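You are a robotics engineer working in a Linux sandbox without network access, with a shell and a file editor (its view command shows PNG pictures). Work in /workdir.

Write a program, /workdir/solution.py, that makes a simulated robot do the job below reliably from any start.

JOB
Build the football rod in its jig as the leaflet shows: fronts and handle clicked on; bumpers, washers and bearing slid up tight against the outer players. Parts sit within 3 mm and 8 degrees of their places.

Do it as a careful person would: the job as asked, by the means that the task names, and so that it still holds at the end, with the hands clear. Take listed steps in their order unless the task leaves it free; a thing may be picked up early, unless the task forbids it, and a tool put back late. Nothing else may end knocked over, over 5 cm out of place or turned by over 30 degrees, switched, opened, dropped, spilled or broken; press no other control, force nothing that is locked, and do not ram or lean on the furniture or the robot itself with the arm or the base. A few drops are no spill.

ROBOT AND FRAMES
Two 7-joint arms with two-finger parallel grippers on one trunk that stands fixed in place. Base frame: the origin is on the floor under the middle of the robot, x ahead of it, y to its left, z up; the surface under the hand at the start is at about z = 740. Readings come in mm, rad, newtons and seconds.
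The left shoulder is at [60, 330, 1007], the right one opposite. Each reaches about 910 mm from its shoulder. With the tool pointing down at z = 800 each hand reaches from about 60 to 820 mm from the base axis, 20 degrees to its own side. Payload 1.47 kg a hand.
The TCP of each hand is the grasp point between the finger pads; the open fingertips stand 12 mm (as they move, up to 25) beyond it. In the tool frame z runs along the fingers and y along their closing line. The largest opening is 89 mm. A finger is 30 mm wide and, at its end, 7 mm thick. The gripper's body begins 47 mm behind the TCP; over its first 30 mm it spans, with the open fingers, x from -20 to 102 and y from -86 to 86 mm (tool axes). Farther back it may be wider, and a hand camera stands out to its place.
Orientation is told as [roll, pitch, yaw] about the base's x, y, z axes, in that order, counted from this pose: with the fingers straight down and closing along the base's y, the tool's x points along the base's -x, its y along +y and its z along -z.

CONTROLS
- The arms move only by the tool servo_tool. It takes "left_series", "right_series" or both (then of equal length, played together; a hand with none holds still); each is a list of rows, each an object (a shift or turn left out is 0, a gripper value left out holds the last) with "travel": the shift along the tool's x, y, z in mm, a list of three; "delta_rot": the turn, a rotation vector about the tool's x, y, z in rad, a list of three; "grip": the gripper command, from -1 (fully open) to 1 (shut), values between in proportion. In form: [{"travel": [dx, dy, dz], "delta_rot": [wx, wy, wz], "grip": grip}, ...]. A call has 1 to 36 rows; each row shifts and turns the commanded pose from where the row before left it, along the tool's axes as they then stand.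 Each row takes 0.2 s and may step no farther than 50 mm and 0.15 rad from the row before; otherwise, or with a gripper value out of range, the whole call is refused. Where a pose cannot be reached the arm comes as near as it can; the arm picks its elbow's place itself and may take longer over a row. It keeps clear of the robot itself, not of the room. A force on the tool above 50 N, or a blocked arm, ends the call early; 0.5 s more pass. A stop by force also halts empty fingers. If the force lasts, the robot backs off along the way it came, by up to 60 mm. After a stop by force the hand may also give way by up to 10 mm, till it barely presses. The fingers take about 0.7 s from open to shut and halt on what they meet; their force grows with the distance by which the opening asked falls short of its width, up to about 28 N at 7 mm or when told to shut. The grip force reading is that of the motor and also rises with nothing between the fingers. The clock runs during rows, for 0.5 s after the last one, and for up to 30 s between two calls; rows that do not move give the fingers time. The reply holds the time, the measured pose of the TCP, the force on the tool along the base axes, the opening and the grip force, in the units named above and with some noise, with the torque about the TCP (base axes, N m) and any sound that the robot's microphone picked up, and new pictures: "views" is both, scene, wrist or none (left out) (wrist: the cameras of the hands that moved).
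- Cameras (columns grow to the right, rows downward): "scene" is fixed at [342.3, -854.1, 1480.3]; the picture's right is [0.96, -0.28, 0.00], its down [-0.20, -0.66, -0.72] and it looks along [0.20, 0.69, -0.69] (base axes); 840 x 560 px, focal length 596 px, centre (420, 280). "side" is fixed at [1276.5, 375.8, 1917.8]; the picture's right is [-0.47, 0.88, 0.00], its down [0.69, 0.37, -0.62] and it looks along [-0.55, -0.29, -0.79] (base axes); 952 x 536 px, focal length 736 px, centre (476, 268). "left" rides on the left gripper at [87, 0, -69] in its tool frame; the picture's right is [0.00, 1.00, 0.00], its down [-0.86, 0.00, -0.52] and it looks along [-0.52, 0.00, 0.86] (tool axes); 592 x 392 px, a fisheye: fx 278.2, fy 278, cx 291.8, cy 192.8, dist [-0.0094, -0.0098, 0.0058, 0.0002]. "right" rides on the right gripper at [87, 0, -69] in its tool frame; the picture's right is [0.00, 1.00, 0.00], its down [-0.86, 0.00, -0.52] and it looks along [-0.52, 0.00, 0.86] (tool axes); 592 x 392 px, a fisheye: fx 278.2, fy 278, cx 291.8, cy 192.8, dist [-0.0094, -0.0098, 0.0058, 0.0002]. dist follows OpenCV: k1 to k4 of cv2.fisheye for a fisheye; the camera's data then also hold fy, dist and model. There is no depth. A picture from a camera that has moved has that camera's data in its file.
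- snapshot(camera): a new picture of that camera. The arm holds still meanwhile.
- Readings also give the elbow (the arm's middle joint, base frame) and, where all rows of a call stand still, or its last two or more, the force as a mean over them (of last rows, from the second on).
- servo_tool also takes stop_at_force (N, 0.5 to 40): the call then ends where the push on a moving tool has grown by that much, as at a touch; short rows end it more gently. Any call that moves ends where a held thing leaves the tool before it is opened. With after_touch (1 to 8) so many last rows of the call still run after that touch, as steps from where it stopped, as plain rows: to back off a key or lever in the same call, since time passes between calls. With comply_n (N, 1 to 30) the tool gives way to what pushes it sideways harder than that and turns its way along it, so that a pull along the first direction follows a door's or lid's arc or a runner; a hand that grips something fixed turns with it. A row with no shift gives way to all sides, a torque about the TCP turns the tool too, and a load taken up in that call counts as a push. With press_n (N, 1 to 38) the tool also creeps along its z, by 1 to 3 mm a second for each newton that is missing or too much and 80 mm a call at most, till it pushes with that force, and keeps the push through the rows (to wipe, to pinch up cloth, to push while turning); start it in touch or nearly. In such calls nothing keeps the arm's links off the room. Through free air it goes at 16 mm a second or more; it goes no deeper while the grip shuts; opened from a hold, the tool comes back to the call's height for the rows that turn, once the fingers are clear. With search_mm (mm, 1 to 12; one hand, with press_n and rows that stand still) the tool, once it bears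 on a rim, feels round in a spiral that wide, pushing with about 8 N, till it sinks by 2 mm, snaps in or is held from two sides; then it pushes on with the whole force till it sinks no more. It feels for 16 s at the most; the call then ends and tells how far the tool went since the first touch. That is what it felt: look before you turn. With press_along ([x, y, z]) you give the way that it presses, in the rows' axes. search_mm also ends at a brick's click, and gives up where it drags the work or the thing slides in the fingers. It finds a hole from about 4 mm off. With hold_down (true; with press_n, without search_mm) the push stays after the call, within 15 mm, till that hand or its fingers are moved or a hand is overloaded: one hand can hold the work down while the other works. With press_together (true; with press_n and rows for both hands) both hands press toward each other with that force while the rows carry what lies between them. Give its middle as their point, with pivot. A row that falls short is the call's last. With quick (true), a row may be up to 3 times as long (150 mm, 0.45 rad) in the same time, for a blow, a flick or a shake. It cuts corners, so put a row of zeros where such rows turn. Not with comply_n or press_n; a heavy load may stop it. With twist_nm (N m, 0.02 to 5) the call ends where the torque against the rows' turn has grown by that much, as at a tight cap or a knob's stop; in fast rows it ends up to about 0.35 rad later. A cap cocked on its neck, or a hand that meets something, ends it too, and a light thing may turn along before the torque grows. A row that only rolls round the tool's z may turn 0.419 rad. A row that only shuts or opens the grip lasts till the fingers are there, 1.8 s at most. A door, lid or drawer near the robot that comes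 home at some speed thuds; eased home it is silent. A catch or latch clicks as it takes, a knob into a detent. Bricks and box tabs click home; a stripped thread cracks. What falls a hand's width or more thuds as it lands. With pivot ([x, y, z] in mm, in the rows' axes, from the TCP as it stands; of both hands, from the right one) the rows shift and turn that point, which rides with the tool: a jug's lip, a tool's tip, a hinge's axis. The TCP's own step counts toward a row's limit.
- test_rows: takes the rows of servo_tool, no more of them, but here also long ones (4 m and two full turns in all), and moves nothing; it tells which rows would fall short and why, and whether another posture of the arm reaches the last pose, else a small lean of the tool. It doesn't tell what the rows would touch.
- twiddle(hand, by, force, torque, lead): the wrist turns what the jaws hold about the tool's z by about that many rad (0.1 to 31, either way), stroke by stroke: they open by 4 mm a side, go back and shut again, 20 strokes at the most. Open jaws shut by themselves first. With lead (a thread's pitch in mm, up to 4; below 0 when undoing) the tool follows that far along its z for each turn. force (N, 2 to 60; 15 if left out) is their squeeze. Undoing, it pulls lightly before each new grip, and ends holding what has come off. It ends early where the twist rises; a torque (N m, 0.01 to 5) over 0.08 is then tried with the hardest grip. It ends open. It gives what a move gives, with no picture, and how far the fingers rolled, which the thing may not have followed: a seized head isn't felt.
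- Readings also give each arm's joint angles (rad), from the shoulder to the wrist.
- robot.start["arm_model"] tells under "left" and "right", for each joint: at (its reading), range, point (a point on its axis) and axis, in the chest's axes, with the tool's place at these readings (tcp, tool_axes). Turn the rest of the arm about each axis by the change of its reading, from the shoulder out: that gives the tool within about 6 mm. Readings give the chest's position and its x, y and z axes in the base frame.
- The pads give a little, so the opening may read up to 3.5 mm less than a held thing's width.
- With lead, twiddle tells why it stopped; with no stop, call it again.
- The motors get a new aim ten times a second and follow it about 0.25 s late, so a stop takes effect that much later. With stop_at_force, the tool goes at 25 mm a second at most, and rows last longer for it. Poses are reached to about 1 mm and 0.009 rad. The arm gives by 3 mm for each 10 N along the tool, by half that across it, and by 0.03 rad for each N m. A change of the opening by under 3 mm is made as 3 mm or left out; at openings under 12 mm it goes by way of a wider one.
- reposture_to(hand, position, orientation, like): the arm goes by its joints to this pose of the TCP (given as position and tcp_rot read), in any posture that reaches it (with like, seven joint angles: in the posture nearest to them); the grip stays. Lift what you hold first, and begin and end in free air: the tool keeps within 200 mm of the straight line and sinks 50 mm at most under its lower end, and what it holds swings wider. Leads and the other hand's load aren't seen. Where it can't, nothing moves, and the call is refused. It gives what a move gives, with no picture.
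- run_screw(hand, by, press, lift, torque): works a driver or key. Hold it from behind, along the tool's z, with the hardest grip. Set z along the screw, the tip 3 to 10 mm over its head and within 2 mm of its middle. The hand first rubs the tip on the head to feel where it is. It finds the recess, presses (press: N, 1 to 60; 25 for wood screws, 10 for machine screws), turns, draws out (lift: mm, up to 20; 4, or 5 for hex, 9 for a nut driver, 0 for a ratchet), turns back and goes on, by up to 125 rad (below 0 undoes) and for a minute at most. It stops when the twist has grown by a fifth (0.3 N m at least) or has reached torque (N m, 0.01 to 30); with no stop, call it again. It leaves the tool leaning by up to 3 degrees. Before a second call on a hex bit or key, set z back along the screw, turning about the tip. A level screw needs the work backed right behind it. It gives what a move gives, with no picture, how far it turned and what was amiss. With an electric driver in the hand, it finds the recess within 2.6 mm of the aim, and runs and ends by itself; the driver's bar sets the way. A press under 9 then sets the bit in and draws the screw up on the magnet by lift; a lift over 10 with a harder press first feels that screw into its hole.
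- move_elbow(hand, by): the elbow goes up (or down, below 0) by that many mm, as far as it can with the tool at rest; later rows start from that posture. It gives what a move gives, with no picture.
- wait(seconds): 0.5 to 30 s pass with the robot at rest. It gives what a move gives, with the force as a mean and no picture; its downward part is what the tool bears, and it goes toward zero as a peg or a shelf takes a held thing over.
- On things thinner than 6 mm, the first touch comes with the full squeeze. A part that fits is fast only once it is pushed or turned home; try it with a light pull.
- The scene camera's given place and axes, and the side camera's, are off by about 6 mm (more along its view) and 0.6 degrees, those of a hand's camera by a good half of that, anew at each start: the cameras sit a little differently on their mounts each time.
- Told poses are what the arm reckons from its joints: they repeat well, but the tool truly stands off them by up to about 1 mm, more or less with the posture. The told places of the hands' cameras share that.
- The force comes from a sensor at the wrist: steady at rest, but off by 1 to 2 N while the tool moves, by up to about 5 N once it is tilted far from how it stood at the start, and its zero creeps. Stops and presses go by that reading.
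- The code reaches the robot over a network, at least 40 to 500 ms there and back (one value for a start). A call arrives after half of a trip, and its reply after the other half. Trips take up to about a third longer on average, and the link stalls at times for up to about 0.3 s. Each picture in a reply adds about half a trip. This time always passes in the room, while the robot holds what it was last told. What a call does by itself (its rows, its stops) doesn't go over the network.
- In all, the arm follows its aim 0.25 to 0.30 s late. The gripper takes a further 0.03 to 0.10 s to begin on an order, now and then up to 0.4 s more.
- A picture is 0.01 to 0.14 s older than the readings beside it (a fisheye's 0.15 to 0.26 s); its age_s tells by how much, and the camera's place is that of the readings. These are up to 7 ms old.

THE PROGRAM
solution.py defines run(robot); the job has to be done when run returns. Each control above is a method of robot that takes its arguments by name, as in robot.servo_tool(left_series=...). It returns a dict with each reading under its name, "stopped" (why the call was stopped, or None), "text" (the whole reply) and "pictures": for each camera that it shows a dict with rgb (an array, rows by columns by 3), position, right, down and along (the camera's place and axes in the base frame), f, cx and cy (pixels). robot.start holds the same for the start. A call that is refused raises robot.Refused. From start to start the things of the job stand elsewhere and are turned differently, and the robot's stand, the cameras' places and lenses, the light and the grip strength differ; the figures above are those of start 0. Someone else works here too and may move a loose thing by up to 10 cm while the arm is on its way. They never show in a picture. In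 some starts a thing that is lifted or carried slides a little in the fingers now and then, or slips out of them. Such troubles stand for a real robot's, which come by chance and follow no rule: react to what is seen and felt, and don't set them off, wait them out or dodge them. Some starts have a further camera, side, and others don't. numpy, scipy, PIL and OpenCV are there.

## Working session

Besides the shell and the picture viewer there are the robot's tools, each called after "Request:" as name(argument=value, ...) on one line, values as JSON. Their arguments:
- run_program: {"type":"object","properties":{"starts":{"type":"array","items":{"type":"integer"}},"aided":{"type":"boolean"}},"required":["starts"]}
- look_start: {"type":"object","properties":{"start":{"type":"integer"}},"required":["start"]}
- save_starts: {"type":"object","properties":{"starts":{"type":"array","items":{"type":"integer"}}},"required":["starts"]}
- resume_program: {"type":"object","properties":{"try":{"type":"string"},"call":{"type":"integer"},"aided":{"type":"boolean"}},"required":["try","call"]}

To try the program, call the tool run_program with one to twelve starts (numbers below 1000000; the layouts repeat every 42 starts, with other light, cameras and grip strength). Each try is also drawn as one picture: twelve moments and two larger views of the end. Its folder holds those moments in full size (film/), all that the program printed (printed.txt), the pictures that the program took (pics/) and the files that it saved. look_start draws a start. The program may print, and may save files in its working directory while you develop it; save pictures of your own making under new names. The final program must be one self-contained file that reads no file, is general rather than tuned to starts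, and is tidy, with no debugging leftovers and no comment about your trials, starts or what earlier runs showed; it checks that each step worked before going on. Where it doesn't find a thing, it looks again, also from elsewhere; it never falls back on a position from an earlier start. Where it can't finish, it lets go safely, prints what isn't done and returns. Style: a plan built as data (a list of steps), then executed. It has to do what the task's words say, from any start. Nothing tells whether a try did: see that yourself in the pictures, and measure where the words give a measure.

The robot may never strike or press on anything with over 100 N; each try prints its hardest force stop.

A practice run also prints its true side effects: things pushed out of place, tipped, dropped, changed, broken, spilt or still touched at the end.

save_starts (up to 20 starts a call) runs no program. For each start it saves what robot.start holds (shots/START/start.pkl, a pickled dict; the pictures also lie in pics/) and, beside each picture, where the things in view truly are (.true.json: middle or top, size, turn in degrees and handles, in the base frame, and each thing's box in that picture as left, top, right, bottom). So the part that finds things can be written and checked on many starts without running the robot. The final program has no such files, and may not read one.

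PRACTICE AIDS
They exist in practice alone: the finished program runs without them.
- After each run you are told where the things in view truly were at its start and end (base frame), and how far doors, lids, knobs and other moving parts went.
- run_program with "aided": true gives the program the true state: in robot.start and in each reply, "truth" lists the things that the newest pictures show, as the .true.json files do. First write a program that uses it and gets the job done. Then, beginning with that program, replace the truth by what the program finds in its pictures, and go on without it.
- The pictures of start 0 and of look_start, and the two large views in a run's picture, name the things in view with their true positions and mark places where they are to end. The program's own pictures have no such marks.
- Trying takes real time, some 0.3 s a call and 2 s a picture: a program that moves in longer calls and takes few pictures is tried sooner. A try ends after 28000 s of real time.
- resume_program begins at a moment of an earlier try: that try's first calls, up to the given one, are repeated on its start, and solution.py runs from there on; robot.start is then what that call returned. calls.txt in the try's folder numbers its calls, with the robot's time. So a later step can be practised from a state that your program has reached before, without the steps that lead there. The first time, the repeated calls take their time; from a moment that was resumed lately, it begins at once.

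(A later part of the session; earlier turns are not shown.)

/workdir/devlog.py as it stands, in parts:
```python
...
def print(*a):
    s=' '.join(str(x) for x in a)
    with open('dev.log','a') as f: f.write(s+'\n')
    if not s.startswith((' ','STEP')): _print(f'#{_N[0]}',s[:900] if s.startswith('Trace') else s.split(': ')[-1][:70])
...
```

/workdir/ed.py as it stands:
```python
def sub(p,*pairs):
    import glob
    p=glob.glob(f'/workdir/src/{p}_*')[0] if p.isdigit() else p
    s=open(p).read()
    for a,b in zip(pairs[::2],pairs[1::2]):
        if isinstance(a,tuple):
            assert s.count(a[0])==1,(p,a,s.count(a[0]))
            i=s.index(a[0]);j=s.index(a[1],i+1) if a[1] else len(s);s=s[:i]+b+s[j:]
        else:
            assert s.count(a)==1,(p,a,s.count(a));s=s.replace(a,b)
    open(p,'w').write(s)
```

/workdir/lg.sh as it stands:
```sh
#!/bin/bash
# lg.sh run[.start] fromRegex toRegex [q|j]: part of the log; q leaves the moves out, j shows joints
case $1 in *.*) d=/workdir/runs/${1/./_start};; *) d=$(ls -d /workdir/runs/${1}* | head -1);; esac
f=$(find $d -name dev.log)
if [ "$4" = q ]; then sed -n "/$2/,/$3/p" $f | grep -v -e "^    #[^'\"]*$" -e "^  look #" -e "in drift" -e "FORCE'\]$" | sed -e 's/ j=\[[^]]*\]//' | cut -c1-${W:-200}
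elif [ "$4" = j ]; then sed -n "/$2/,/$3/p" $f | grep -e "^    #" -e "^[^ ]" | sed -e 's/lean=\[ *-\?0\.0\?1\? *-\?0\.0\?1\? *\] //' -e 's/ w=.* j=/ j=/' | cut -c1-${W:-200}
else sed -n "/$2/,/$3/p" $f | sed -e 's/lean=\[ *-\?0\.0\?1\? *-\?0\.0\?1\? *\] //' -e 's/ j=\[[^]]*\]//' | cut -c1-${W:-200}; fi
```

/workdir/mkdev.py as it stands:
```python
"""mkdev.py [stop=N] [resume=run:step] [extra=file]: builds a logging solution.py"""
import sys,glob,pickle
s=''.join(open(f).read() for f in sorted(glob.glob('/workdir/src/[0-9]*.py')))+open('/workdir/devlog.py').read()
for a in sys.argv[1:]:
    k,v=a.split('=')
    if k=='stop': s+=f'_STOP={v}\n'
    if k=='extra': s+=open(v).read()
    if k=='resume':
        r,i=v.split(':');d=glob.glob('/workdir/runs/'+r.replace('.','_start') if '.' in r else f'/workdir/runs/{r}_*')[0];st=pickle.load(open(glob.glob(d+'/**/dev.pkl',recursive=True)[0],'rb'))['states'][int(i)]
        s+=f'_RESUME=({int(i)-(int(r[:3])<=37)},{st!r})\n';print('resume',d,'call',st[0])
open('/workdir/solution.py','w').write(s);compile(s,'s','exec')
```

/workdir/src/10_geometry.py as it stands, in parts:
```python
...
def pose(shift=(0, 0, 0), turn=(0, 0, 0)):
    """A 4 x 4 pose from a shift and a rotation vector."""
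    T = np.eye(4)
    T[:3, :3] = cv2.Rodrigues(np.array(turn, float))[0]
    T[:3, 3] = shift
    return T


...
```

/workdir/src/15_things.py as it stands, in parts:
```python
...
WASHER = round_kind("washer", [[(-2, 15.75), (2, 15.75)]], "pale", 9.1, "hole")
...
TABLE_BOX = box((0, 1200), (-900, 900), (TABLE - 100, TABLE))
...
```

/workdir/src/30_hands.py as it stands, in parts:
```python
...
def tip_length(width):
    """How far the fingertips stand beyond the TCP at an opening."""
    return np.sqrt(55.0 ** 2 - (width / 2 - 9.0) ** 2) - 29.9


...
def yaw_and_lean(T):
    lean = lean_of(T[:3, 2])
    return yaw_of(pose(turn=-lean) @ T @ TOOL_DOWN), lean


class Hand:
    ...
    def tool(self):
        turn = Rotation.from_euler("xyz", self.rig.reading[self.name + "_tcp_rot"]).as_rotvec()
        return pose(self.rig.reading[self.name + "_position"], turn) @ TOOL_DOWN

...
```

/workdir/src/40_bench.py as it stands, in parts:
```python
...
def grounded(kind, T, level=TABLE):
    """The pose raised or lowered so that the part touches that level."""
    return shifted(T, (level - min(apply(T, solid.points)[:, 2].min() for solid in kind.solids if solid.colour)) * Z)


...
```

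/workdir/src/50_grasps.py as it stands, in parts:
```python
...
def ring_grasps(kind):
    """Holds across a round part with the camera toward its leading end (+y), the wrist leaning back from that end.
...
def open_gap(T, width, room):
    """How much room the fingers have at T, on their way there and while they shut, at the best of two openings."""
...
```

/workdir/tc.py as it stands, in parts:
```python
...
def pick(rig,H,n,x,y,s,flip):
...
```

```bash
cd /workdir && W=150 ./lg.sh 039.172 "STEP" "zzz" q | head -120
```

```text
STEP 15 practise after call 423 t=839 cpu=1
  plan_grasp: left washer [402. -33.] cost 3.58 tool [ -0. -23.  13.] [ 0.5 -0.   0. ] yaw 1.6 open 46.0 (3s)
  fit washer in refit a=0.72/90 d=[-0.2  0.1 -0. ] [-0.  0. -0.] at [401.8 -32.6 742.1] 
  fit washer in refit a=0.72/90 d=[-0.2  0.1 -0. ] [-0.  0.  0.] at [401.8 -32.6 742.1] 
  lower: high 0.2
  candidates: [[400.0, -33.0, 752.0], [402.0, -33.0, 757.0], [497.0, -72.0, 757.0]] (2s)
  fit rack in examine a=0.52/23 d=[-1.4 -0.  -0. ] [-0.   0.   0.3] at [ 713.2 -117.1  740. ] 
  fit rest in examine a=0.42/36 d=[ 3.9 -0.   0. ] [ 0.   0.  -0.7] at [ 779.7 -100.2  740. ] 
  examine: washer at [402.1 -32.8 755.7] x[ 0.02 -1.   -0.04] y[1.   0.02 0.  ]  (3s)
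  relay: True (13s)
RESULT upright
  plan_grasp: right washer [402. -33.] cost 0.38 tool [ 0. -3. 20.] [ 0. -0.  0.] yaw -1.6 open 46.0
  fit washer in refit a=0.94/85 d=[-0.4 -1.2 -0. ] [-0.   0.  -0.8] at [401.8 -33.9 755.7] 
  fit washer in refit a=0.95/85 d=[-0.4 -1.1 -0. ] [-0.   0.  -0.8] at [401.8 -33.9 755.7] 
  candidates: [[422.0, -98.0, 742.0], [502.0, -116.0, 755.0], [426.0, -97.0, 753.0]] (2s)
  fit rack in examine a=0.52/22 d=[ 2. -0.  0.] [ 0.  -0.  -0.3] at [ 710.6 -117.3  740. ] 
  fit rest in examine a=0.59/56 d=[-0.7  0.  -0. ] [-0.   0.   0.2] at [ 793.1 -100.5  740. ] 
  examine: washer at [422.  -97.9 742.1] x[ 1.   -0.01  0.  ] y[ 0. -0. -1.]  (5s)
  plan_grasp: right washer [422. -98.] cost 3.13 tool [  0. -26.  -4.] [ 1.3 -0.   0. ] yaw -1.6 open 46.0 (4s)
  fit washer in refit a=0.81/90 d=[-1.1  0.9 -0.1] [-0.   0.  -0.1] at [420.9 -97.  742. ] 
  fit washer in refit a=0.82/90 d=[-1.1  0.9 -0.1] [-0.   0.  -0.1] at [420.9 -97.  742. ] 
  lower: high 0.0
  candidates: [[404.0, -33.0, 742.0], [407.0, -33.0, 752.0], [510.0, 139.0, 751.0]] (2s)
  fit rack in examine a=0.44/11 d=[-4.3 -0.  -0. ] [-0.   0.   0.6] at [ 716.3 -116.8  740. ] 
  fit rest in examine a=0.52/23 d=[-0.3 -0.  -0. ] [-0. -0.  0.] at [ 787.6 -100.4  740. ] 
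  examine: washer at [403.4 -32.5 742.1] x[1.   0.01 0.  ] y[ 0. -0. -1.]  (3s)
  relay: True (23s)
RESULT flat
  plan_grasp: right washer [403. -32.] cost 3.14 tool [  0. -26.  -4.] [ 1.3 -0.   0. ] yaw -1.6 open 46.0 (4s)
  fit washer in refit a=0.76/91 d=[-0.9 -0.3 -0.1] [-0.   0.  -0.1] at [402.4 -32.8 742. ] 
  fit washer in refit a=0.75/91 d=[-1.  -0.4 -0.1] [-0.  0. -0.] at [402.4 -32.8 742. ] 
  lower: high 0.3
  candidates: [[403.0, -33.0, 741.0], [408.0, -33.0, 751.0], [408.0, -33.0, 754.0]] (2s)
  fit rack in examine a=0.36/13 d=[-2. -0. -0.] [-0.   0.   0.3] at [ 718.6 -116.6  740. ] 
  fit rest in examine a=0.44/20 d=[-0.8  0.  -0. ] [-0.  -0.   0.2] at [ 793.  -100.5  740. ] 
  examine: washer at [402.7 -33.  742.1] x[ 1.   -0.07  0.  ] y[ 0. -0. -1.]  (3s)
  relay: True (23s)
RESULT flat
  plan_grasp: left washer [403. -33.] cost 3.63 tool [ -0. -23.  13.] [ 0.5 -0.   0. ] yaw 1.6 open 46.0 (3s)
  fit washer in refit a=0.72/90 d=[ 0.2  0.8 -0. ] [-0.   0.  -0.1] at [402.9 -32.1 742.1] 
  fit washer in refit a=0.74/90 d=[ 0.2  0.8 -0. ] [-0.   0.  -0.1] at [402.9 -32.1 742.1] 
  lower: high -0.0
  candidates: [[402.0, -33.0, 755.0], [400.0, -34.0, 751.0], [511.0, 139.0, 751.0]] (2s)
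  fit rack in examine a=0.38/26 d=[-0.2  0.  -0. ] [-0.  0.  0.] at [ 714.4 -117.   740. ] 
  fit rest in examine a=0.54/41 d=[ 3.7 -0.   0. ] [ 0.   0.  -0.6] at [ 779.5 -100.2  740. ] 
  examine: washer at [402.2 -33.4 755.7] x[-0.02  1.   -0.  ] y[-1.   -0.02 -0.  ]  (3s)
  relay: True (12s)
RESULT upright
  plan_grasp: right washer [402. -33.] cost 0.74 tool [  0. -12.  16.] [ 0.5 -0.   0. ] yaw -1.6 open 46.0
  fit washer in refit a=0.93/43 d=[-0.7 -1.2  0. ] [-0.   0.   0.4] at [401.4 -34.6 755.7] 
  fit washer in refit a=0.93/43 d=[-0.8 -1.2  0. ] [-0.   0.   0.4] at [401.4 -34.6 755.7] 
  candidates: [[476.0, 16.0, 742.0], [479.0, 17.0, 752.0], [505.0, -7.0, 758.0]] (2s)
  fit rack in examine a=0.43/44 d=[ 5.9 -0.   0. ] [ 0.  -0.  -0.8] at [ 708.5 -117.6  740. ] 
  fit rest in examine a=0.60/52 d=[5.5 0.  0. ] [ 0.   0.  -0.8] at [ 787.3 -100.4  740. ] 
  examine: washer at [475.4  16.3 742.1] x[ 1. -0.  0.] y[ 0. -0. -1.]  (5s)
  plan_grasp: left washer [475.  16.] cost 3.60 tool [ -0. -23.  13.] [ 0.5 -0.   0. ] yaw 1.6 open 46.0 (3s)
  fit washer in refit a=0.88/89 d=[ 0.3  1.4 -0. ] [-0.  0.  0.] at [475.8  17.8 742. ] 
  fit washer in refit a=0.85/89 d=[ 0.3  1.4 -0. ] [-0.  0.  0.] at [475.8  17.8 742.1] 
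  lower: high -0.6
  candidates: [[402.0, -11.0, 756.0], [399.0, -11.0, 752.0], [500.0, -67.0, 756.0]] (2s)
  fit rack in examine a=0.60/23 d=[ 5.1 -0.   0. ] [ 0.  -0.  -0.8] at [ 707.7 -117.6  740. ] 
  fit rest in examine a=0.54/26 d=[1.5 0.  0. ] [ 0.   0.  -0.3] at [ 789.3 -100.5  740. ] 
  examine: washer at [401.6 -11.7 755.7] x[-0.   -1.   -0.03] y[ 1. -0.  0.]  (2s)
  relay: True (11s)
RESULT upright
  plan_grasp: right washer [402. -12.] cost 0.19 tool [ 0. -3. 20.] [ 0. -0.  0.] yaw -1.6 open 46.0
  fit washer in refit a=0.94/84 d=[-0.1 -1.5 -0. ] [0. 0. 1.] at [401.5 -13.1 755.6] 
  fit washer in refit a=0.94/84 d=[-0.1 -1.5 -0. ] [0.  0.  0.9] at [401.5 -13.1 755.6] 
  candidates: [[442.0, 74.0, 742.0], [447.0, 73.0, 752.0], [449.0, 74.0, 757.0]] (2s)
  fit rack in examine a=0.04/9 d=[0.2 0.  0. ] [ 0. -0. -0.] at [ 696.9 -118.6  740. ] 
  fit rest in examine a=0.08/6 d=[ 0.6 -0.   0. ] [ 0.   0.  -0.1] at [ 782.5 -100.3  740. ] 
  examine: washer at [441.5  73.7 742.1] x[1.   0.03 0.  ] y[ 0. -0. -1.]  (4s)
  plan_grasp: left washer [442.  74.] cost 3.58 tool [ -0. -23.  13.] [ 0.5 -0.   0. ] yaw 1.6 open 46.0 (3s)
  fit washer in refit a=0.67/88 d=[ 0.6  1.  -0. ] [-0.   0.   0.1] at [442.1  74.7 742.1] 
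  fit washer in refit a=0.68/88 d=[ 0.6  1.  -0. ] [-0.   0.   0.1] at [442.1  74.7 742.1] 
  lower: high -0.3
  candidates: [[402.0, -32.0, 756.0], [399.0, -32.0, 752.0], [500.0, -124.0, 755.0]] (2s)
  fit rack in examine a=0.36/28 d=[ 1.7 -0.   0. ] [ 0.  -0.  -0.2] at [ 710.4 -117.4  740. ] 
  fit rest in examine a=0.53/38 d=[ 4.3 -0.   0. ] [ 0.   0.  -0.8] at [ 786.2 -100.4  740. ] 
  examine: washer at [401.9 -31.9 755.7] x[-0.01  1.   -0.03] y[-1.   -0.01 -0.  ]  (2s)
  relay: True (11s)
RESULT upright
  plan_grasp: left washer [402. -32.] cost 0.21 tool [ 0. -3. 20.] [ 0. -0.  0.] yaw -1.6 open 46.0
  fit washer in refit a=0.96/84 d=[-0.2 -0.5 -0. ] [ 0.   0.  -0.5] at [401.7 -32.4 755.7] 
  fit washer in refit a=0.96/84 d=[-0.2 -0.5 -0. ] [ 0.   0.  -0.5] at [401.7 -32.4 755.7] 
  candidates: [[377.0, 81.0, 742.0], [385.0, 83.0, 741.0], [385.0, 84.0, 751.0]] (2s)
  fit rack in examine a=0.00/0 d=[0. 0. 0.] [0. 0. 0.] at [ 696.7 -118.6  740. ] 
  fit rest in examine a=0.00/0 d=[0. 0. 0.] [0. 0. 0.] at [ 775.9 -100.1  740. ] 
  examine: washer at [377.6  80.8 742.2] x[ 1.   -0.02  0.  ] y[ 0.  0. -1.]  (3s)
  plan_grasp: left washer [378.  81.] cost 3.52 tool [ -0. -23.  13.] [ 0.5 -0.   0. ] yaw 1.6 open 46.0 (3s)
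  fit washer in refit a=0.71/90 d=[-0.1  0.1 -0. ] [ 0. -0.  0.] at [377.6  80.9 742.1] 
  fit washer in refit a=0.73/90 d=[-0.   0.1 -0. ] [ 0. -0. -0.] at [377.6  80.9 742.1] 
  lower: high 0.3
  candidates: [[401.0, -38.0, 751.0], [401.0, -38.0, 757.0], [490.0, -54.0, 754.0]] (2s)
  fit rack in examine a=0.50/26 d=[ 1.6 -0.   0. ] [ 0.  -0.  -0.2] at [ 710.3 -117.4  740. ] 
  fit rest in examine a=0.51/37 d=[ 3.6 -0.   0. ] [ 0.   0.  -0.6] at [ 779.4 -100.2  740. ] 
  examine: washer at [402.9 -37.6 755.7] x[ 0.02 -1.   -0.04] y[ 1.    0.02 -0.  ]  (3s)
  relay: True (11s)
RESULT upright
  plan_grasp: left washer [403. -38.] cost 0.76 tool [  0. -12.  16.] [ 0.5 -0.   0. ] yaw -1.6 open 46.0
  fit washer in refit a=0.65/43 d=[-0.2 -0.3 -0. ] [ 0.  -0.  -0.5] at [402.7 -37.8 755.7] 
  fit washer in refit a=0.65/43 d=[-0.2 -0.3 -0. ] [ 0.  -0.  -0.5] at [402.7 -37.8 755.7] 
    #661 1464s l n=22  p=[374.7 136.1 792.3] yaw=-3.13 lean=[0.01 0.21] w=0.0 g=20.2 F=[0.2 -0.9 -0.2] ['stopped in row 9 (left hand): the held thing 
  candidates: [[397.0, 108.0, 742.0], [401.0, 110.0, 753.0], [405.0, 109.0, 755.0]] (2s)
  fit rack in examine a=0.00/0 d=[0. 0. 0.] [0. 0. 0.] at [ 696.7 -118.6  740. ] 
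  fit rest in examine a=0.00/0 d=[0. 0. 0.] [0. 0. 0.] at [ 775.9 -100.1  740. ] 
  examine: washer at [397.2 108.  742. ] x[ 1. -0.  0.] y[ 0. -0. -1.]  (3s)
practise: the washer slipped out of the fingers
STEP 16 slide the right washer on after call 667 t=1474 cpu=135
  plan_grasp: left washer [397. 108.] cost 3.12 tool [  0. -26.  -4.] [ 1.3 -0.   0. ] yaw -1.6 open 46.0 (4s)
  fit washer in refit a=0.86/91 d=[ 0.1  0.  -0. ] [ 0.   0.  -0.1] at [397.3 108.  742. ] 
  fit washer in refit a=0.85/91 d=[ 0.1  0.  -0. ] [ 0.   0.  -0.1] at [397.3 108.  742. ] 
  lower: high 0.0
  candidates: [[402.0, -33.0, 742.0], [409.0, -32.0, 755.0], [405.0, -33.0, 753.0]] (2s)
  fit rack in examine a=0.36/9 d=[-0.7 -0.  -0. ] [-0.   0.   0.1] at [ 714. -117.  740.] 
  fit rest in examine a=0.40/22 d=[-0.9  0.  -0. ] [-0.  -0.   0.2] at [ 793.  -100.6  740. ] 
  examine: washer at [402.1 -32.8 742. ] x[ 1.   -0.06  0.  ] y[ 0. -0. -1.]  (3s)
  relay: True (23s)
  plan_grasp: right washer [402. -33.] cost 3.16 tool [  0. -26.  -4.] [ 1.3 -0.   0. ] yaw -1.6 open 46.0 (4s)
  fit washer in refit a=0.77/93 d=[-1.1 -1.6 -0. ] [-0.   0.   0.1] at [401.  -34.3 742. ] 
```

View /workdir/runs/039_start172/film.png

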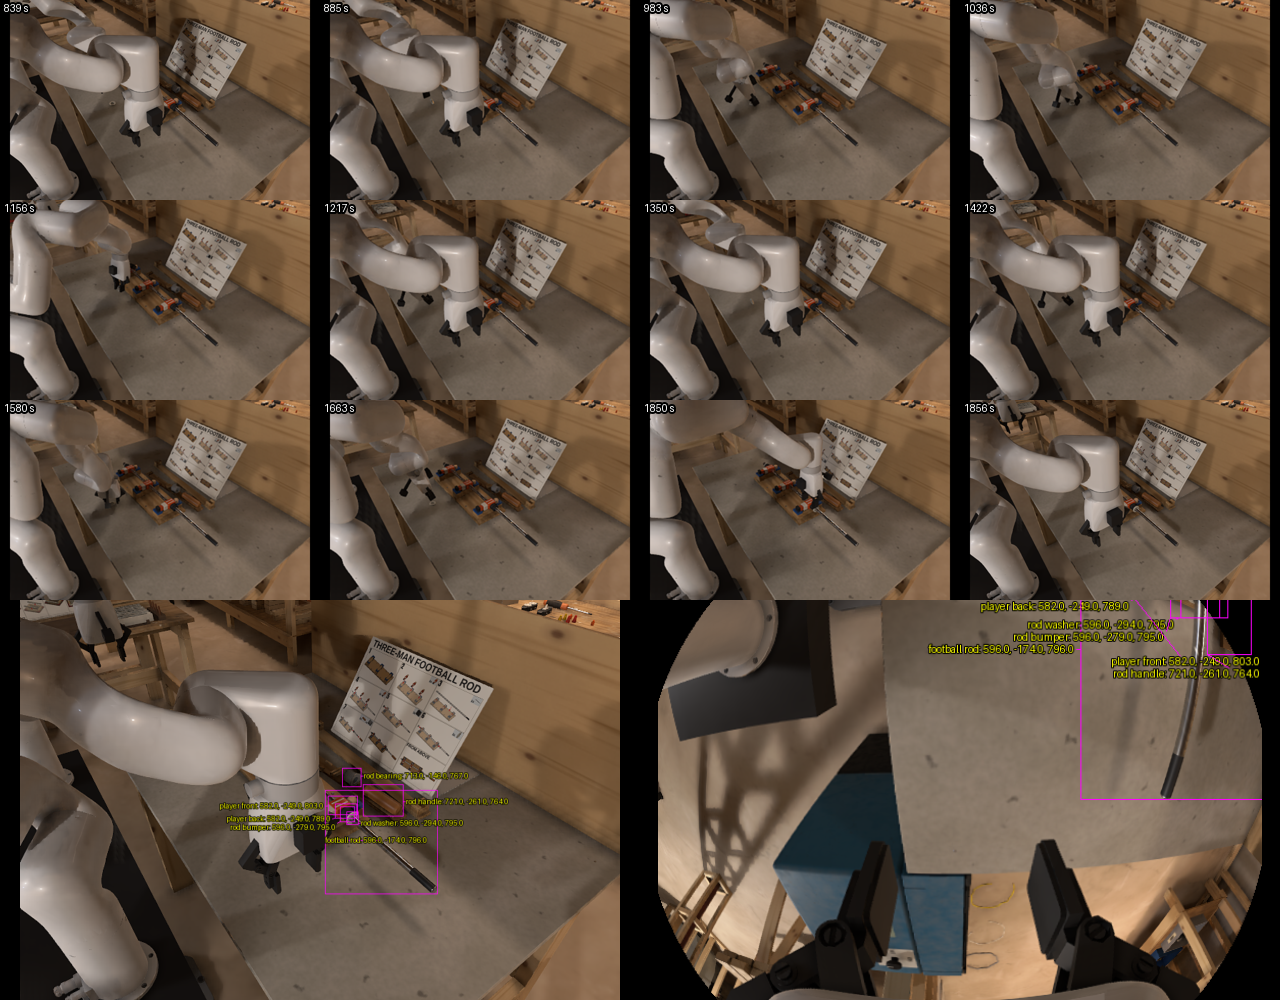

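```bash
cd /workdir && cat > m81.py <<'EOF'
from dv2 import *
for g in ring_grasps(WASHER):
    T=grounded(WASHER,pose((400,0,742),-np.pi/2*X))
    for e in (0,np.pi):
        S=T@pose(turn=e*Z);pick=S@g.tool
        if pick[2,2]<-0.4:
            gap=open_gap(pick,g.width,np.array([TABLE_BOX]))
            if gap[0]>-0.8: print(round(g.cost,2),np.round(g.tool[:3,3],1),np.round(yaw_and_lean(g.tool)[1],2),g.firm,'gap',np.round(gap,2),'z',T[2,3].round(2))
EOF
python m81.py; W=150 ./lg.sh 039.172 "STEP 16" "zzz" q | grep -v "fit r\|candidates" | tail -42
```

```text
2.32 [  0.  -26.4  -4.1] [ 1.3 -0.   0. ] True gap [ 0.74 46.  ] z 742.1
2.5 [ -0.  -23.4  13.5] [ 0.5 -0.   0. ] False gap [ 0.54 46.  ] z 742.1
STEP 16 slide the right washer on after call 667 t=1474 cpu=135
  plan_grasp: left washer [397. 108.] cost 3.12 tool [  0. -26.  -4.] [ 1.3 -0.   0. ] yaw -1.6 open 46.0 (4s)
  fit washer in refit a=0.86/91 d=[ 0.1  0.  -0. ] [ 0.   0.  -0.1] at [397.3 108.  742. ] 
  fit washer in refit a=0.85/91 d=[ 0.1  0.  -0. ] [ 0.   0.  -0.1] at [397.3 108.  742. ] 
  lower: high 0.0
  examine: washer at [402.1 -32.8 742. ] x[ 1.   -0.06  0.  ] y[ 0. -0. -1.]  (3s)
  relay: True (23s)
  plan_grasp: right washer [402. -33.] cost 3.16 tool [  0. -26.  -4.] [ 1.3 -0.   0. ] yaw -1.6 open 46.0 (4s)
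  fit washer in refit a=0.77/93 d=[-1.1 -1.6 -0. ] [-0.   0.   0.1] at [401.  -34.3 742. ] 
  fit washer in refit a=0.76/93 d=[-1.1 -1.6 -0. ] [-0.   0.   0.1] at [401.  -34.3 742. ] 
  lower: high -0.1
  examine: washer at [403.3 -33.9 742.1] x[ 1.   -0.05  0.  ] y[ 0. -0. -1.]  (3s)
  relay: True (24s)
  plan_grasp: right washer [403. -34.] cost 3.14 tool [  0. -26.  -4.] [ 1.3 -0.   0. ] yaw -1.6 open 46.0 (4s)
  fit washer in refit a=0.74/91 d=[-1.4 -0.3 -0.1] [-0.   0.  -0.2] at [401.9 -34.1 742. ] 
  fit washer in refit a=0.75/91 d=[-1.4 -0.3 -0.1] [-0.   0.  -0.1] at [401.8 -34.2 742. ] 
  lower: high -0.1
  examine: washer at [403.  -33.2 742.1] x[ 1.   -0.01  0.  ] y[ 0. -0. -1.]  (3s)
  relay: True (24s)
  plan_grasp: left washer [403. -33.] cost 3.64 tool [ -0. -23.  13.] [ 0.5 -0.   0. ] yaw 1.6 open 46.0 (3s)
  fit washer in refit a=0.77/88 d=[ 0.1  1.3 -0. ] [-0.   0.  -0.1] at [403.2 -31.9 742.1] 
  fit washer in refit a=0.78/88 d=[ 0.1  1.3 -0. ] [-0.   0.  -0.1] at [403.2 -31.9 742.1] 
  lower: high -0.1
  examine: washer at [401.6 -32.7 755.7] x[0.   1.   0.03] y[-1.  0. -0.]  (3s)
  relay: True (12s)
  examine: washer at [401.9 -32.7 755.7] x[-0.01  1.   -0.02] y[-1.   -0.01 -0.  ]  (3s)
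slide the right washer on: no washer can be taken hold of
  plan_grasp: right washer [402. -33.] cost 0.19 tool [ 0. -3. 20.] [ 0. -0.  0.] yaw -1.6 open 46.0
  fit washer in refit a=0.83/84 d=[-0.4 -0.7 -0. ] [ 0.  -0.  -0.4] at [401.5 -33.4 755.7] 
  fit washer in refit a=0.85/84 d=[-0.4 -0.7 -0. ] [ 0.  -0.  -0.4] at [401.5 -33.4 755.7] 
  look_at_load: in tool [ 3.1 -0.4 19.9] washer at [ 595.6 -570.   797. ] x[ 1. -0. -0.] y[ 0.  1. -0.]  (2s)
  gap_of: 0.5 
STEP 17 slide the bearing on after call 813 t=1850 cpu=232
Not done: slide the bearing on; click the handle on; see that the right side is still tight; see that the left side is still tight
```

```bash
cd /workdir && python - <<'EOF'
from ed import sub
sub('50','pose((14.1, 0, 1.6 - tip_length(width)))','pose((14.4, 0, 1.4 - tip_length(width)))','(1.3, 0.3, 11)','(1.3, 0.3, 11.2)')
EOF
python m81.py
```

```text
2.33 [  0.  -26.5  -4.3] [ 1.3 -0.   0. ] True gap [ 0.79 46.  ] z 742.1
2.5 [ -0.  -23.8  13.5] [ 0.5 -0.   0. ] False gap [ 0.9 46. ] z 742.1
```

```bash
cd /workdir && python - <<'EOF'
from ed import sub
sub('50','(1.3, 0.3, 11.2)','(1.3, 0.3, 11)')
EOF
python mkdev.py
```

```text
(no output)
```

Request:
run_program(starts=[181,182,172,210,213,216,218,219,220,225,227,229])

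```text
start 181: the program ran to its end; ended at 1304 s after 585 calls; force stops 0; side effects: none; picture: runs/040_start181/film.png
truly, at the start (base frame, mm): player back middle [459.0, -147.0, 747.0], turned -119.0 degrees; player back middle [659.0, -264.0, 747.0], turned 178.0 degrees; player back middle [576.0, -271.0, 747.0], turned -23.0 degrees; football rod middle [790.0, 100.0, 772.0], turned 179.0 degrees; rod washer middle [698.0, 219.0, 764.0], turned -178.0 degrees; rod bumper middle [699.0, 169.0, 763.0], turned -178.0 degrees; rod bumper middle [701.0, 104.0, 763.0], turned -178.0 degrees; rod washer middle [702.0, 54.0, 764.0], turned -178.0 degrees; rod bearing middle [704.0, -1.0, 767.0], turned -178.0 degrees; player front middle [612.0, 489.0, 747.0], turned 106.0 degrees; player front middle [643.0, 581.0, 747.0], turned -118.0 degrees; player front middle [556.0, 382.0, 747.0], turned 57.0 degrees; rod handle middle [707.0, -116.0, 764.0], turned -178.0 degrees; fittings rack middle [702.0, 29.0, 749.0], turned -88.0 degrees
truly, at the end (base frame, mm): player back middle [582.0, 271.0, 789.0], turned -90.0 degrees; player back middle [582.0, -99.0, 789.0], turned -90.0 degrees; player back middle [582.0, 86.0, 789.0], turned -90.0 degrees; football rod middle [595.0, -24.0, 796.0], turned 0.0 degrees; rod washer middle [596.0, 315.0, 795.0], turned 178.0 degrees; rod bumper middle [596.0, 300.0, 795.0], turned 180.0 degrees; rod bumper middle [595.0, -129.0, 795.0], turned 180.0 degrees; rod washer middle [595.0, -143.0, 795.0], turned 6.0 degrees; rod bearing middle [595.0, -162.0, 795.0], turned 1.0 degrees; player front middle [582.0, 271.0, 803.0], turned -90.0 degrees; player front middle [582.0, 85.0, 803.0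], turned -89.0 degrees; player front middle [582.0, -99.0, 803.0], turned -90.0 degrees; rod handle middle [595.0, -389.0, 795.0], turned 179.0 degrees
#306 the bumper slipped out of the fingers
#433 the bearing slipped out of the fingers
#464 the bearing slipped out of the fingers
#585 The football rod is built.

start 182: the program ran to its end; ended at 809 s after 430 calls; force stops 0; side effects: none; picture: runs/040_start182/film.png
truly, at the start (base frame, mm): player back middle [410.0, -169.0, 747.0], turned -111.0 degrees; player back middle [519.0, -278.0, 747.0], turned -70.0 degrees; player back middle [434.0, -423.0, 747.0], turned 38.0 degrees; football rod middle [723.0, 31.0, 772.0], turned -180.0 degrees; rod washer middle [657.0, 193.0, 764.0], turned 177.0 degrees; rod bumper middle [654.0, 143.0, 763.0], turned 177.0 degrees; rod bumper middle [651.0, 78.0, 763.0], turned 177.0 degrees; rod washer middle [648.0, 28.0, 764.0], turned 177.0 degrees; rod bearing middle [645.0, -27.0, 767.0], turned 177.0 degrees; player front middle [334.0, 409.0, 747.0], turned -50.0 degrees; player front middle [396.0, 241.0, 747.0], turned 160.0 degrees; player front middle [585.0, 485.0, 747.0], turned -135.0 degrees; rod handle middle [639.0, -141.0, 764.0], turned 177.0 degrees; fittings rack middle [646.0, 3.0, 749.0], turned -93.0 degrees; rod rest middle [723.0, 31.0, 756.0], turned -90.0 degrees
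truly, at the end (base frame, mm): player back middle [532.0, 270.0, 789.0], turned -90.0 degrees; player back middle [532.0, -100.0, 789.0], turned -90.0 degrees; player back middle [532.0, 85.0, 789.0], turned -90.0 degrees; football rod middle [546.0, -24.0, 796.0], turned 0.0 degrees; rod washer middle [546.0, 315.0, 795.0], turned 0.0 degrees; rod bumper middle [546.0, 300.0, 795.0], turned 179.0 degrees; rod bumper middle [546.0, -129.0, 795.0], turned 0.0 degrees; rod washer middle [546.0, -144.0, 795.0], turned 2.0 degrees; rod bearing middle [546.0, -162.0, 795.0], turned 179.0 degrees; player front middle [532.0, -100.0, 803.0], turned -90.0 degrees; player front middle [532.0, 85.0, 803.0], turned -89.0 degrees; player front middle [532.0, 270.0, 803.0], turned -90.0 degrees; rod handle middle [546.0, -389.0, 795.0], turned 179.0 degrees
truly, parts that move: air scrubber filter door turns from 0 (shut) to 110 (open) degrees: 0 at the start, 0 to 0 on the way, 0 at the end
#167 the front slipped out of the fingers
#430 The football rod is built.

start 172: the program ran to its end; ended at 1076 s after 555 calls; force stops 0; side effects: none; picture: runs/040_start172/film.png
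truly, at the start (base frame, mm): player back middle [380.0, -258.0, 747.0], turned -99.0 degrees; player back middle [367.0, -478.0, 747.0], turned 101.0 degrees; player back middle [576.0, -336.0, 747.0], turned 75.0 degrees; football rod middle [788.0, -100.0, 772.0], turned 178.0 degrees; rod washer middle [693.0, 73.0, 764.0], turned -175.0 degrees; rod bumper middle [697.0, 23.0, 763.0], turned -175.0 degrees; rod bumper middle [703.0, -41.0, 763.0], turned -175.0 degrees; rod washer middle [707.0, -91.0, 764.0], turned -175.0 degrees; rod bearing middle [712.0, -146.0, 767.0], turned -175.0 degrees; player front middle [509.0, 195.0, 747.0], turned -64.0 degrees; player front middle [697.0, 215.0, 747.0], turned 152.0 degrees; player front middle [633.0, 340.0, 747.0], turned -108.0 degrees; rod handle middle [721.0, -261.0, 764.0], turned -175.0 degrees; fittings rack middle [708.0, -116.0, 749.0], turned -85.0 degrees
truly, at the end (base frame, mm): player back middle [582.0, -65.0, 789.0], turned -90.0 degrees; player back middle [582.0, 120.0, 789.0], turned -90.0 degrees; player back middle [582.0, -250.0, 789.0], turned -90.0 degrees; football rod middle [596.0, -175.0, 796.0], turned 180.0 degrees; rod washer middle [595.0, 164.0, 795.0], turned -179.0 degrees; rod bumper middle [595.0, 149.0, 795.0], turned -7.0 degrees; rod bumper middle [597.0, -280.0, 795.0], turned 180.0 degrees; rod washer middle [597.0, -294.0, 795.0], turned -179.0 degrees; rod bearing middle [597.0, -313.0, 796.0], turned -180.0 degrees; player front middle [582.0, -250.0, 803.0], turned -90.0 degrees; player front middle [582.0, 120.0, 803.0], turned -91.0 degrees; player front middle [582.0, -65.0, 803.0], turned -90.0 degrees; rod handle middle [597.0, -540.0, 795.0], turned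 180.0 degrees
#339 the washer slipped out of the fingers
#422 the bearing slipped out of the fingers
#555 The football rod is built.

start 210: the program ran to its end; ended at 1221 s after 560 calls; force stops 0; side effects: none; picture: runs/040_start210/film.png
truly, at the start (base frame, mm): player back middle [746.0, -385.0, 747.0], turned 106.0 degrees; player back middle [517.0, -341.0, 747.0], turned -123.0 degrees; player back middle [548.0, -515.0, 747.0], turned 50.0 degrees; football rod middle [740.0, -69.0, 772.0], turned -179.0 degrees; rod washer middle [640.0, 98.0, 764.0], turned -180.0 degrees; rod bumper middle [640.0, 48.0, 763.0], turned -180.0 degrees; rod bumper middle [640.0, -17.0, 763.0], turned -180.0 degrees; rod washer middle [640.0, -67.0, 764.0], turned -180.0 degrees; rod bearing middle [640.0, -122.0, 767.0], turned -180.0 degrees; player front middle [501.0, 346.0, 747.0], turned 167.0 degrees; player front middle [635.0, 266.0, 747.0], turned -30.0 degrees; player front middle [636.0, 369.0, 747.0], turned 80.0 degrees; rod handle middle [640.0, -237.0, 764.0], turned -180.0 degrees; fittings rack middle [639.0, -92.0, 749.0], turned -90.0 degrees
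truly, at the end (base frame, mm): player back middle [533.0, -199.0, 789.0], turned -90.0 degrees; player back middle [532.0, 171.0, 789.0], turned -90.0 degrees; player back middle [532.0, -14.0, 789.0], turned -90.0 degrees; football rod middle [546.0, -124.0, 796.0], turned 180.0 degrees; rod washer middle [545.0, 215.0, 795.0], turned 180.0 degrees; rod bumper middle [545.0, 200.0, 795.0], turned 180.0 degrees; rod bumper middle [547.0, -229.0, 795.0], turned -177.0 degrees; rod washer middle [547.0, -244.0, 795.0], turned -1.0 degrees; rod bearing middle [547.0, -262.0, 796.0], turned 179.0 degrees; player front middle [533.0, -199.0, 803.0], turned -90.0 degrees; player front middle [532.0, -14.0, 803.0], turned -90.0 degrees; player front middle [532.0, 170.0, 803.0], turned -90.0 degrees; rod handle middle [548.0, -489.0, 795.0], turned 180.0 degrees
#113 the back slipped out of the fingers
#384 the washer slipped out of the fingers
#445 the bearing slipped out of the fingers
#560 The football rod is built.

start 213: the program ran to its end; ended at 747 s after 419 calls; force stops 0; side effects: none; picture: runs/040_start213/film.png
truly, at the start (base frame, mm): player back middle [431.0, -164.0, 747.0], turned 20.0 degrees; player back middle [695.0, -304.0, 747.0], turned -70.0 degrees; player back middle [326.0, -215.0, 747.0], turned -15.0 degrees; football rod middle [732.0, 43.0, 772.0], turned 179.0 degrees; rod washer middle [638.0, 186.0, 764.0], turned -175.0 degrees; rod bumper middle [642.0, 136.0, 763.0], turned -175.0 degrees; rod bumper middle [648.0, 71.0, 763.0], turned -175.0 degrees; rod washer middle [653.0, 21.0, 764.0], turned -175.0 degrees; rod bearing middle [658.0, -33.0, 767.0], turned -175.0 degrees; player front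 middle [369.0, 282.0, 747.0], turned -31.0 degrees; player front middle [628.0, 572.0, 747.0], turned -129.0 degrees; player front middle [623.0, 410.0, 747.0], turned 22.0 degrees; rod handle middle [667.0, -148.0, 764.0], turned -175.0 degrees; fittings rack middle [654.0, -4.0, 749.0], turned -85.0 degrees; rod rest middle [732.0, 43.0, 756.0], turned -91.0 degrees
truly, at the end (base frame, mm): player back middle [532.0, 85.0, 789.0], turned -90.0 degrees; player back middle [532.0, -100.0, 789.0], turned -90.0 degrees; player back middle [532.0, 270.0, 789.0], turned -90.0 degrees; football rod middle [546.0, -24.0, 796.0], turned 0.0 degrees; rod washer middle [546.0, 315.0, 795.0], turned 1.0 degrees; rod bumper middle [546.0, 300.0, 795.0], turned 1.0 degrees; rod bumper middle [547.0, -129.0, 795.0], turned 177.0 degrees; rod washer middle [547.0, -144.0, 795.0], turned 13.0 degrees; rod bearing middle [546.0, -162.0, 795.0], turned 180.0 degrees; player front middle [532.0, -100.0, 803.0], turned -90.0 degrees; player front middle [532.0, 270.0, 803.0], turned -89.0 degrees; player front middle [532.0, 85.0, 803.0], turned -89.0 degrees; rod handle middle [547.0, -389.0, 795.0], turned 179.0 degrees
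#419 The football rod is built.

start 216: the program ran to its end; ended at 1208 s after 567 calls; force stops 0; side effects: none; picture: runs/040_start216/film.png
truly, at the start (base frame, mm): player back middle [557.0, -214.0, 747.0], turned -78.0 degrees; player back middle [467.0, -299.0, 747.0], turned -99.0 degrees; player back middle [541.0, -422.0, 747.0], turned 98.0 degrees; football rod middle [788.0, 36.0, 772.0], turned 179.0 degrees; rod washer middle [681.0, 156.0, 764.0], turned -180.0 degrees; rod bumper middle [682.0, 106.0, 763.0], turned -179.0 degrees; rod bumper middle [682.0, 41.0, 763.0], turned -180.0 degrees; rod washer middle [683.0, -9.0, 764.0], turned -179.0 degrees; rod bearing middle [683.0, -64.0, 767.0], turned -179.0 degrees; player front middle [705.0, 262.0, 747.0], turned -12.0 degrees; player front middle [491.0, 411.0, 747.0], turned 105.0 degrees; player front middle [712.0, 438.0, 747.0], turned 14.0 degrees; rod handle middle [684.0, -179.0, 764.0], turned -179.0 degrees; fittings rack middle [682.0, -34.0, 749.0], turned -89.0 degrees
truly, at the end (base frame, mm): player back middle [582.0, -150.0, 789.0], turned -90.0 degrees; player back middle [582.0, 220.0, 789.0], turned -90.0 degrees; player back middle [582.0, 36.0, 789.0], turned -90.0 degrees; football rod middle [596.0, -75.0, 796.0], turned 0.0 degrees; rod washer middle [596.0, 264.0, 795.0], turned -180.0 degrees; rod bumper middle [596.0, 249.0, 795.0], turned -180.0 degrees; rod bumper middle [596.0, -180.0, 795.0], turned 0.0 degrees; rod washer middle [595.0, -195.0, 795.0], turned -177.0 degrees; rod bearing middle [595.0, -213.0, 795.0], turned -36.0 degrees; player front middle [582.0, -150.0, 803.0], turned -89.0 degrees; player front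 middle [582.0, 220.0, 803.0], turned -89.0 degrees; player front middle [582.0, 36.0, 803.0], turned -90.0 degrees; rod handle middle [595.0, -440.0, 795.0], turned 179.0 degrees
truly, parts that move: air scrubber filter door turns from 0 (shut) to 110 (open) degrees: 0 at the start, 0 to 0 on the way, 0 at the end
#55 the back slipped out of the fingers
#104 the fingers met something beside the back
#113 the fingers met something beside the back
#293 the bumper slipped out of the fingers
#344 the bumper slipped out of the fingers
#567 The football rod is built.

start 218: the program ran to its end; ended at 1058 s after 506 calls; force stops 0; side effects: none; picture: runs/040_start218/film.png
truly, at the start (base frame, mm): player back middle [382.0, -229.0, 747.0], turned -171.0 degrees; player back middle [586.0, -288.0, 747.0], turned -99.0 degrees; player back middle [530.0, -425.0, 747.0], turned 29.0 degrees; football rod middle [739.0, 52.0, 772.0], turned 180.0 degrees; rod washer middle [640.0, 223.0, 764.0], turned -175.0 degrees; rod bumper middle [645.0, 173.0, 763.0], turned -175.0 degrees; rod bumper middle [651.0, 108.0, 763.0], turned -175.0 degrees; rod washer middle [655.0, 58.0, 764.0], turned -175.0 degrees; rod bearing middle [661.0, 4.0, 767.0], turned -175.0 degrees; player front middle [360.0, 203.0, 747.0], turned 141.0 degrees; player front middle [609.0, 391.0, 747.0], turned 31.0 degrees; player front middle [469.0, 520.0, 747.0], turned 28.0 degrees; rod handle middle [671.0, -111.0, 764.0], turned -175.0 degrees; fittings rack middle [656.0, 33.0, 749.0], turned -85.0 degrees; rod rest middle [739.0, 52.0, 756.0], turned -90.0 degrees
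truly, at the end (base frame, mm): player back middle [532.0, 270.0, 789.0], turned -90.0 degrees; player back middle [532.0, -100.0, 789.0], turned -90.0 degrees; player back middle [532.0, 86.0, 789.0], turned -90.0 degrees; football rod middle [546.0, -25.0, 796.0], turned 180.0 degrees; rod washer middle [546.0, 315.0, 795.0], turned 172.0 degrees; rod bumper middle [546.0, 299.0, 795.0], turned 180.0 degrees; rod bumper middle [546.0, -130.0, 795.0], turned 180.0 degrees; rod washer middle [546.0, -145.0, 795.0], turned 180.0 degrees; rod bearing middle [547.0, -163.0, 795.0], turned 178.0 degrees; player front middle [532.0, -100.0, 803.0], turned -90.0 degrees; player front middle [532.0, 270.0, 803.0], turned -90.0 degrees; player front middle [532.0, 85.0, 803.0], turned -90.0 degrees; rod handle middle [547.0, -390.0, 795.0], turned 179.0 degrees
#57 the fingers shut on 0 mm, not on the back
#506 The football rod is built.

start 219: the program ran to its end; ended at 1061 s after 505 calls; force stops 0; side effects: none; picture: runs/040_start219/film.png
truly, at the start (base frame, mm): player back middle [602.0, -198.0, 747.0], turned -93.0 degrees; player back middle [682.0, -310.0, 747.0], turned -119.0 degrees; player back middle [470.0, -325.0, 747.0], turned 71.0 degrees; football rod middle [793.0, 14.0, 772.0], turned -180.0 degrees; rod washer middle [710.0, 218.0, 764.0], turned -177.0 degrees; rod bumper middle [713.0, 168.0, 763.0], turned -177.0 degrees; rod bumper middle [716.0, 103.0, 763.0], turned -177.0 degrees; rod washer middle [719.0, 53.0, 764.0], turned -177.0 degrees; rod bearing middle [723.0, -2.0, 767.0], turned -177.0 degrees; player front middle [442.0, 377.0, 747.0], turned 144.0 degrees; player front middle [688.0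, 367.0, 747.0], turned -179.0 degrees; player front middle [427.0, 516.0, 747.0], turned 79.0 degrees; rod handle middle [729.0, -117.0, 764.0], turned -177.0 degrees
truly, at the end (base frame, mm): player back middle [581.0, 270.0, 789.0], turned -90.0 degrees; player back middle [582.0, -100.0, 789.0], turned -90.0 degrees; player back middle [582.0, 85.0, 789.0], turned -90.0 degrees; football rod middle [596.0, -25.0, 796.0], turned 0.0 degrees; rod washer middle [595.0, 314.0, 795.0], turned 179.0 degrees; rod bumper middle [595.0, 299.0, 795.0], turned 179.0 degrees; rod bumper middle [596.0, -130.0, 795.0], turned -179.0 degrees; rod washer middle [596.0, -144.0, 795.0], turned -1.0 degrees; rod bearing middle [595.0, -163.0, 796.0], turned -178.0 degrees; player front middle [582.0, -100.0, 803.0], turned -89.0 degrees; player front middle [581.0, 270.0, 803.0], turned -89.0 degrees; player front middle [582.0, 85.0, 803.0], turned -89.0 degrees; rod handle middle [596.0, -390.0, 795.0], turned 180.0 degrees
#274 the bumper is not where it was
#505 The football rod is built.

start 220: the program ran to its end; ended at 919 s after 479 calls; force stops 0; side effects: none; picture: runs/040_start220/film.png
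truly, at the start (base frame, mm): player back middle [643.0, -372.0, 747.0], turned 150.0 degrees; player back middle [560.0, -366.0, 747.0], turned 2.0 degrees; player back middle [346.0, -409.0, 747.0], turned 70.0 degrees; football rod middle [728.0, -36.0, 772.0], turned 178.0 degrees; rod washer middle [644.0, 156.0, 764.0], turned -179.0 degrees; rod bumper middle [645.0, 106.0, 763.0], turned -179.0 degrees; rod bumper middle [646.0, 41.0, 763.0], turned -179.0 degrees; rod washer middle [647.0, -9.0, 764.0], turned -179.0 degrees; rod bearing middle [648.0, -64.0, 767.0], turned -179.0 degrees; player front middle [538.0, 257.0, 747.0], turned 91.0 degrees; player front middle [561.0, 389.0, 747.0], turned -2.0 degrees; player front middle [434.0, 471.0, 747.0], turned -97.0 degrees; rod handle middle [650.0, -179.0, 764.0], turned -179.0 degrees; fittings rack middle [647.0, -34.0, 749.0], turned -89.0 degrees
truly, at the end (base frame, mm): player back middle [532.0, -14.0, 789.0], turned -90.0 degrees; player back middle [532.0, 170.0, 789.0], turned -90.0 degrees; player back middle [533.0, -199.0, 789.0], turned -90.0 degrees; football rod middle [547.0, -124.0, 796.0], turned 178.0 degrees; rod washer middle [545.0, 215.0, 795.0], turned 7.0 degrees; rod bumper middle [545.0, 200.0, 795.0], turned 7.0 degrees; rod bumper middle [547.0, -229.0, 795.0], turned 179.0 degrees; rod washer middle [547.0, -244.0, 795.0], turned 179.0 degrees; rod bearing middle [547.0, -262.0, 795.0], turned 177.0 degrees; player front middle [532.0, 170.0, 803.0], turned -89.0 degrees; player front middle [532.0, -15.0, 803.0], turned -88.0 degrees; player front middle [533.0, -200.0, 803.0], turned -89.0 degrees; rod handle middle [548.0, -489.0, 795.0], turned 180.0 degrees
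#131 the front is not where it was
#479 The football rod is built.

start 225: the program ran to its end; ended at 935 s after 518 calls; force stops 0; side effects: none; picture: runs/040_start225/film.png
truly, at the start (base frame, mm): player back middle [516.0, -200.0, 747.0], turned -99.0 degrees; player back middle [433.0, -342.0, 747.0], turned -14.0 degrees; player back middle [583.0, -360.0, 747.0], turned 104.0 degrees; football rod middle [787.0, 43.0, 772.0], turned 178.0 degrees; rod washer middle [712.0, 240.0, 764.0], turned 178.0 degrees; rod bumper middle [710.0, 190.0, 763.0], turned 178.0 degrees; rod bumper middle [708.0, 125.0, 763.0], turned 178.0 degrees; rod washer middle [706.0, 75.0, 764.0], turned 178.0 degrees; rod bearing middle [705.0, 20.0, 767.0], turned 178.0 degrees; player front middle [719.0, 546.0, 747.0], turned 47.0 degrees; player front middle [378.0, 360.0, 747.0], turned -53.0 degrees; player front middle [668.0, 386.0, 747.0], turned 25.0 degrees; rod handle middle [701.0, -95.0, 764.0], turned 178.0 degrees; fittings rack middle [704.0, 50.0, 749.0], turned -92.0 degrees
truly, at the end (base frame, mm): player back middle [582.0, 270.0, 789.0], turned -90.0 degrees; player back middle [582.0, 85.0, 789.0], turned -90.0 degrees; player back middle [582.0, -100.0, 789.0], turned -90.0 degrees; football rod middle [596.0, -25.0, 796.0], turned 180.0 degrees; rod washer middle [596.0, 314.0, 795.0], turned -180.0 degrees; rod bumper middle [595.0, 299.0, 795.0], turned 179.0 degrees; rod bumper middle [596.0, -130.0, 795.0], turned -180.0 degrees; rod washer middle [596.0, -145.0, 795.0], turned 180.0 degrees; rod bearing middle [596.0, -163.0, 795.0], turned 1.0 degrees; player front middle [582.0, 270.0, 803.0], turned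 -90.0 degrees; player front middle [582.0, -100.0, 803.0], turned -89.0 degrees; player front middle [582.0, 85.0, 803.0], turned -90.0 degrees; rod handle middle [596.0, -390.0, 795.0], turned 180.0 degrees
#288 the bumper slipped out of the fingers
#518 The football rod is built.

start 227: the program ran to its end; ended at 860 s after 445 calls; force stops 0; side effects: none; picture: runs/040_start227/film.png
truly, at the start (base frame, mm): player back middle [403.0, -158.0, 747.0], turned 46.0 degrees; player back middle [485.0, -330.0, 747.0], turned -81.0 degrees; player back middle [559.0, -512.0, 747.0], turned -46.0 degrees; football rod middle [733.0, -65.0, 772.0], turned -179.0 degrees; rod washer middle [673.0, 65.0, 764.0], turned 179.0 degrees; rod bumper middle [672.0, 15.0, 763.0], turned 179.0 degrees; rod bumper middle [670.0, -50.0, 763.0], turned 179.0 degrees; rod washer middle [669.0, -100.0, 764.0], turned 179.0 degrees; rod bearing middle [668.0, -155.0, 767.0], turned 179.0 degrees; player front middle [370.0, 184.0, 747.0], turned 21.0 degrees; player front middle [564.0, 381.0, 747.0], turned 12.0 degrees; player front middle [639.0, 245.0, 747.0], turned 12.0 degrees; rod handle middle [665.0, -270.0, 764.0], turned 179.0 degrees; fittings rack middle [668.0, -125.0, 749.0], turned -91.0 degrees; rod rest middle [732.0, -65.0, 756.0], turned -89.0 degrees
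truly, at the end (base frame, mm): player back middle [532.0, 170.0, 789.0], turned -90.0 degrees; player back middle [532.0, -14.0, 789.0], turned -90.0 degrees; player back middle [533.0, -200.0, 789.0], turned -90.0 degrees; football rod middle [546.0, -124.0, 796.0], turned 0.0 degrees; rod washer middle [545.0, 215.0, 795.0], turned 1.0 degrees; rod bumper middle [546.0, 200.0, 795.0], turned 1.0 degrees; rod bumper middle [547.0, -230.0, 795.0], turned 2.0 degrees; rod washer middle [547.0, -244.0, 795.0], turned 179.0 degrees; rod bearing middle [547.0, -263.0, 795.0], turned 180.0 degrees; player front middle [533.0, -200.0, 803.0], turned -89.0 degrees; player front middle [532.0, -14.0, 803.0], turned -90.0 degrees; player front middle [532.0, 170.0, 803.0], turned -90.0 degrees; rod handle middle [547.0, -489.0, 795.0], turned 179.0 degrees
#445 The football rod is built.

start 229: the program ran to its end; ended at 1093 s after 555 calls; force stops 0; side effects: none; picture: runs/040_start229/film.png
truly, at the start (base frame, mm): player back middle [679.0, -364.0, 747.0], turned -95.0 degrees; player back middle [680.0, -454.0, 747.0], turned 120.0 degrees; player back middle [535.0, -430.0, 747.0], turned 64.0 degrees; football rod middle [796.0, -40.0, 772.0], turned 180.0 degrees; rod washer middle [688.0, 152.0, 764.0], turned -178.0 degrees; rod bumper middle [689.0, 102.0, 763.0], turned -178.0 degrees; rod bumper middle [692.0, 37.0, 763.0], turned -178.0 degrees; rod washer middle [693.0, -13.0, 764.0], turned -178.0 degrees; rod bearing middle [696.0, -68.0, 767.0], turned -178.0 degrees; player front middle [537.0, 259.0, 747.0], turned 72.0 degrees; player front middle [511.0, 371.0, 747.0], turned -101.0 degrees; player front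 middle [674.0, 290.0, 747.0], turned 18.0 degrees; rod handle middle [699.0, -183.0, 764.0], turned -178.0 degrees; fittings rack middle [693.0, -38.0, 749.0], turned -88.0 degrees
truly, at the end (base frame, mm): player back middle [583.0, -199.0, 789.0], turned -90.0 degrees; player back middle [582.0, -14.0, 789.0], turned -90.0 degrees; player back middle [582.0, 171.0, 789.0], turned -90.0 degrees; football rod middle [597.0, -124.0, 796.0], turned 1.0 degrees; rod washer middle [595.0, 215.0, 795.0], turned 0.0 degrees; rod bumper middle [595.0, 200.0, 795.0], turned 1.0 degrees; rod bumper middle [597.0, -229.0, 795.0], turned 0.0 degrees; rod washer middle [597.0, -243.0, 795.0], turned 178.0 degrees; rod bearing middle [597.0, -262.0, 796.0], turned 1.0 degrees; player front middle [582.0, 171.0, 803.0], turned -90.0 degrees; player front middle [583.0, -199.0, 803.0], turned -90.0 degrees; player front middle [582.0, -15.0, 803.0], turned -89.0 degrees; rod handle middle [598.0, -489.0, 795.0], turned 179.0 degrees
#71 the back is not where it was
#179 the front slipped out of the fingers
#191 the front slipped out of the fingers
#415 the bearing slipped out of the fingers
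#555 The football rod is built.
```

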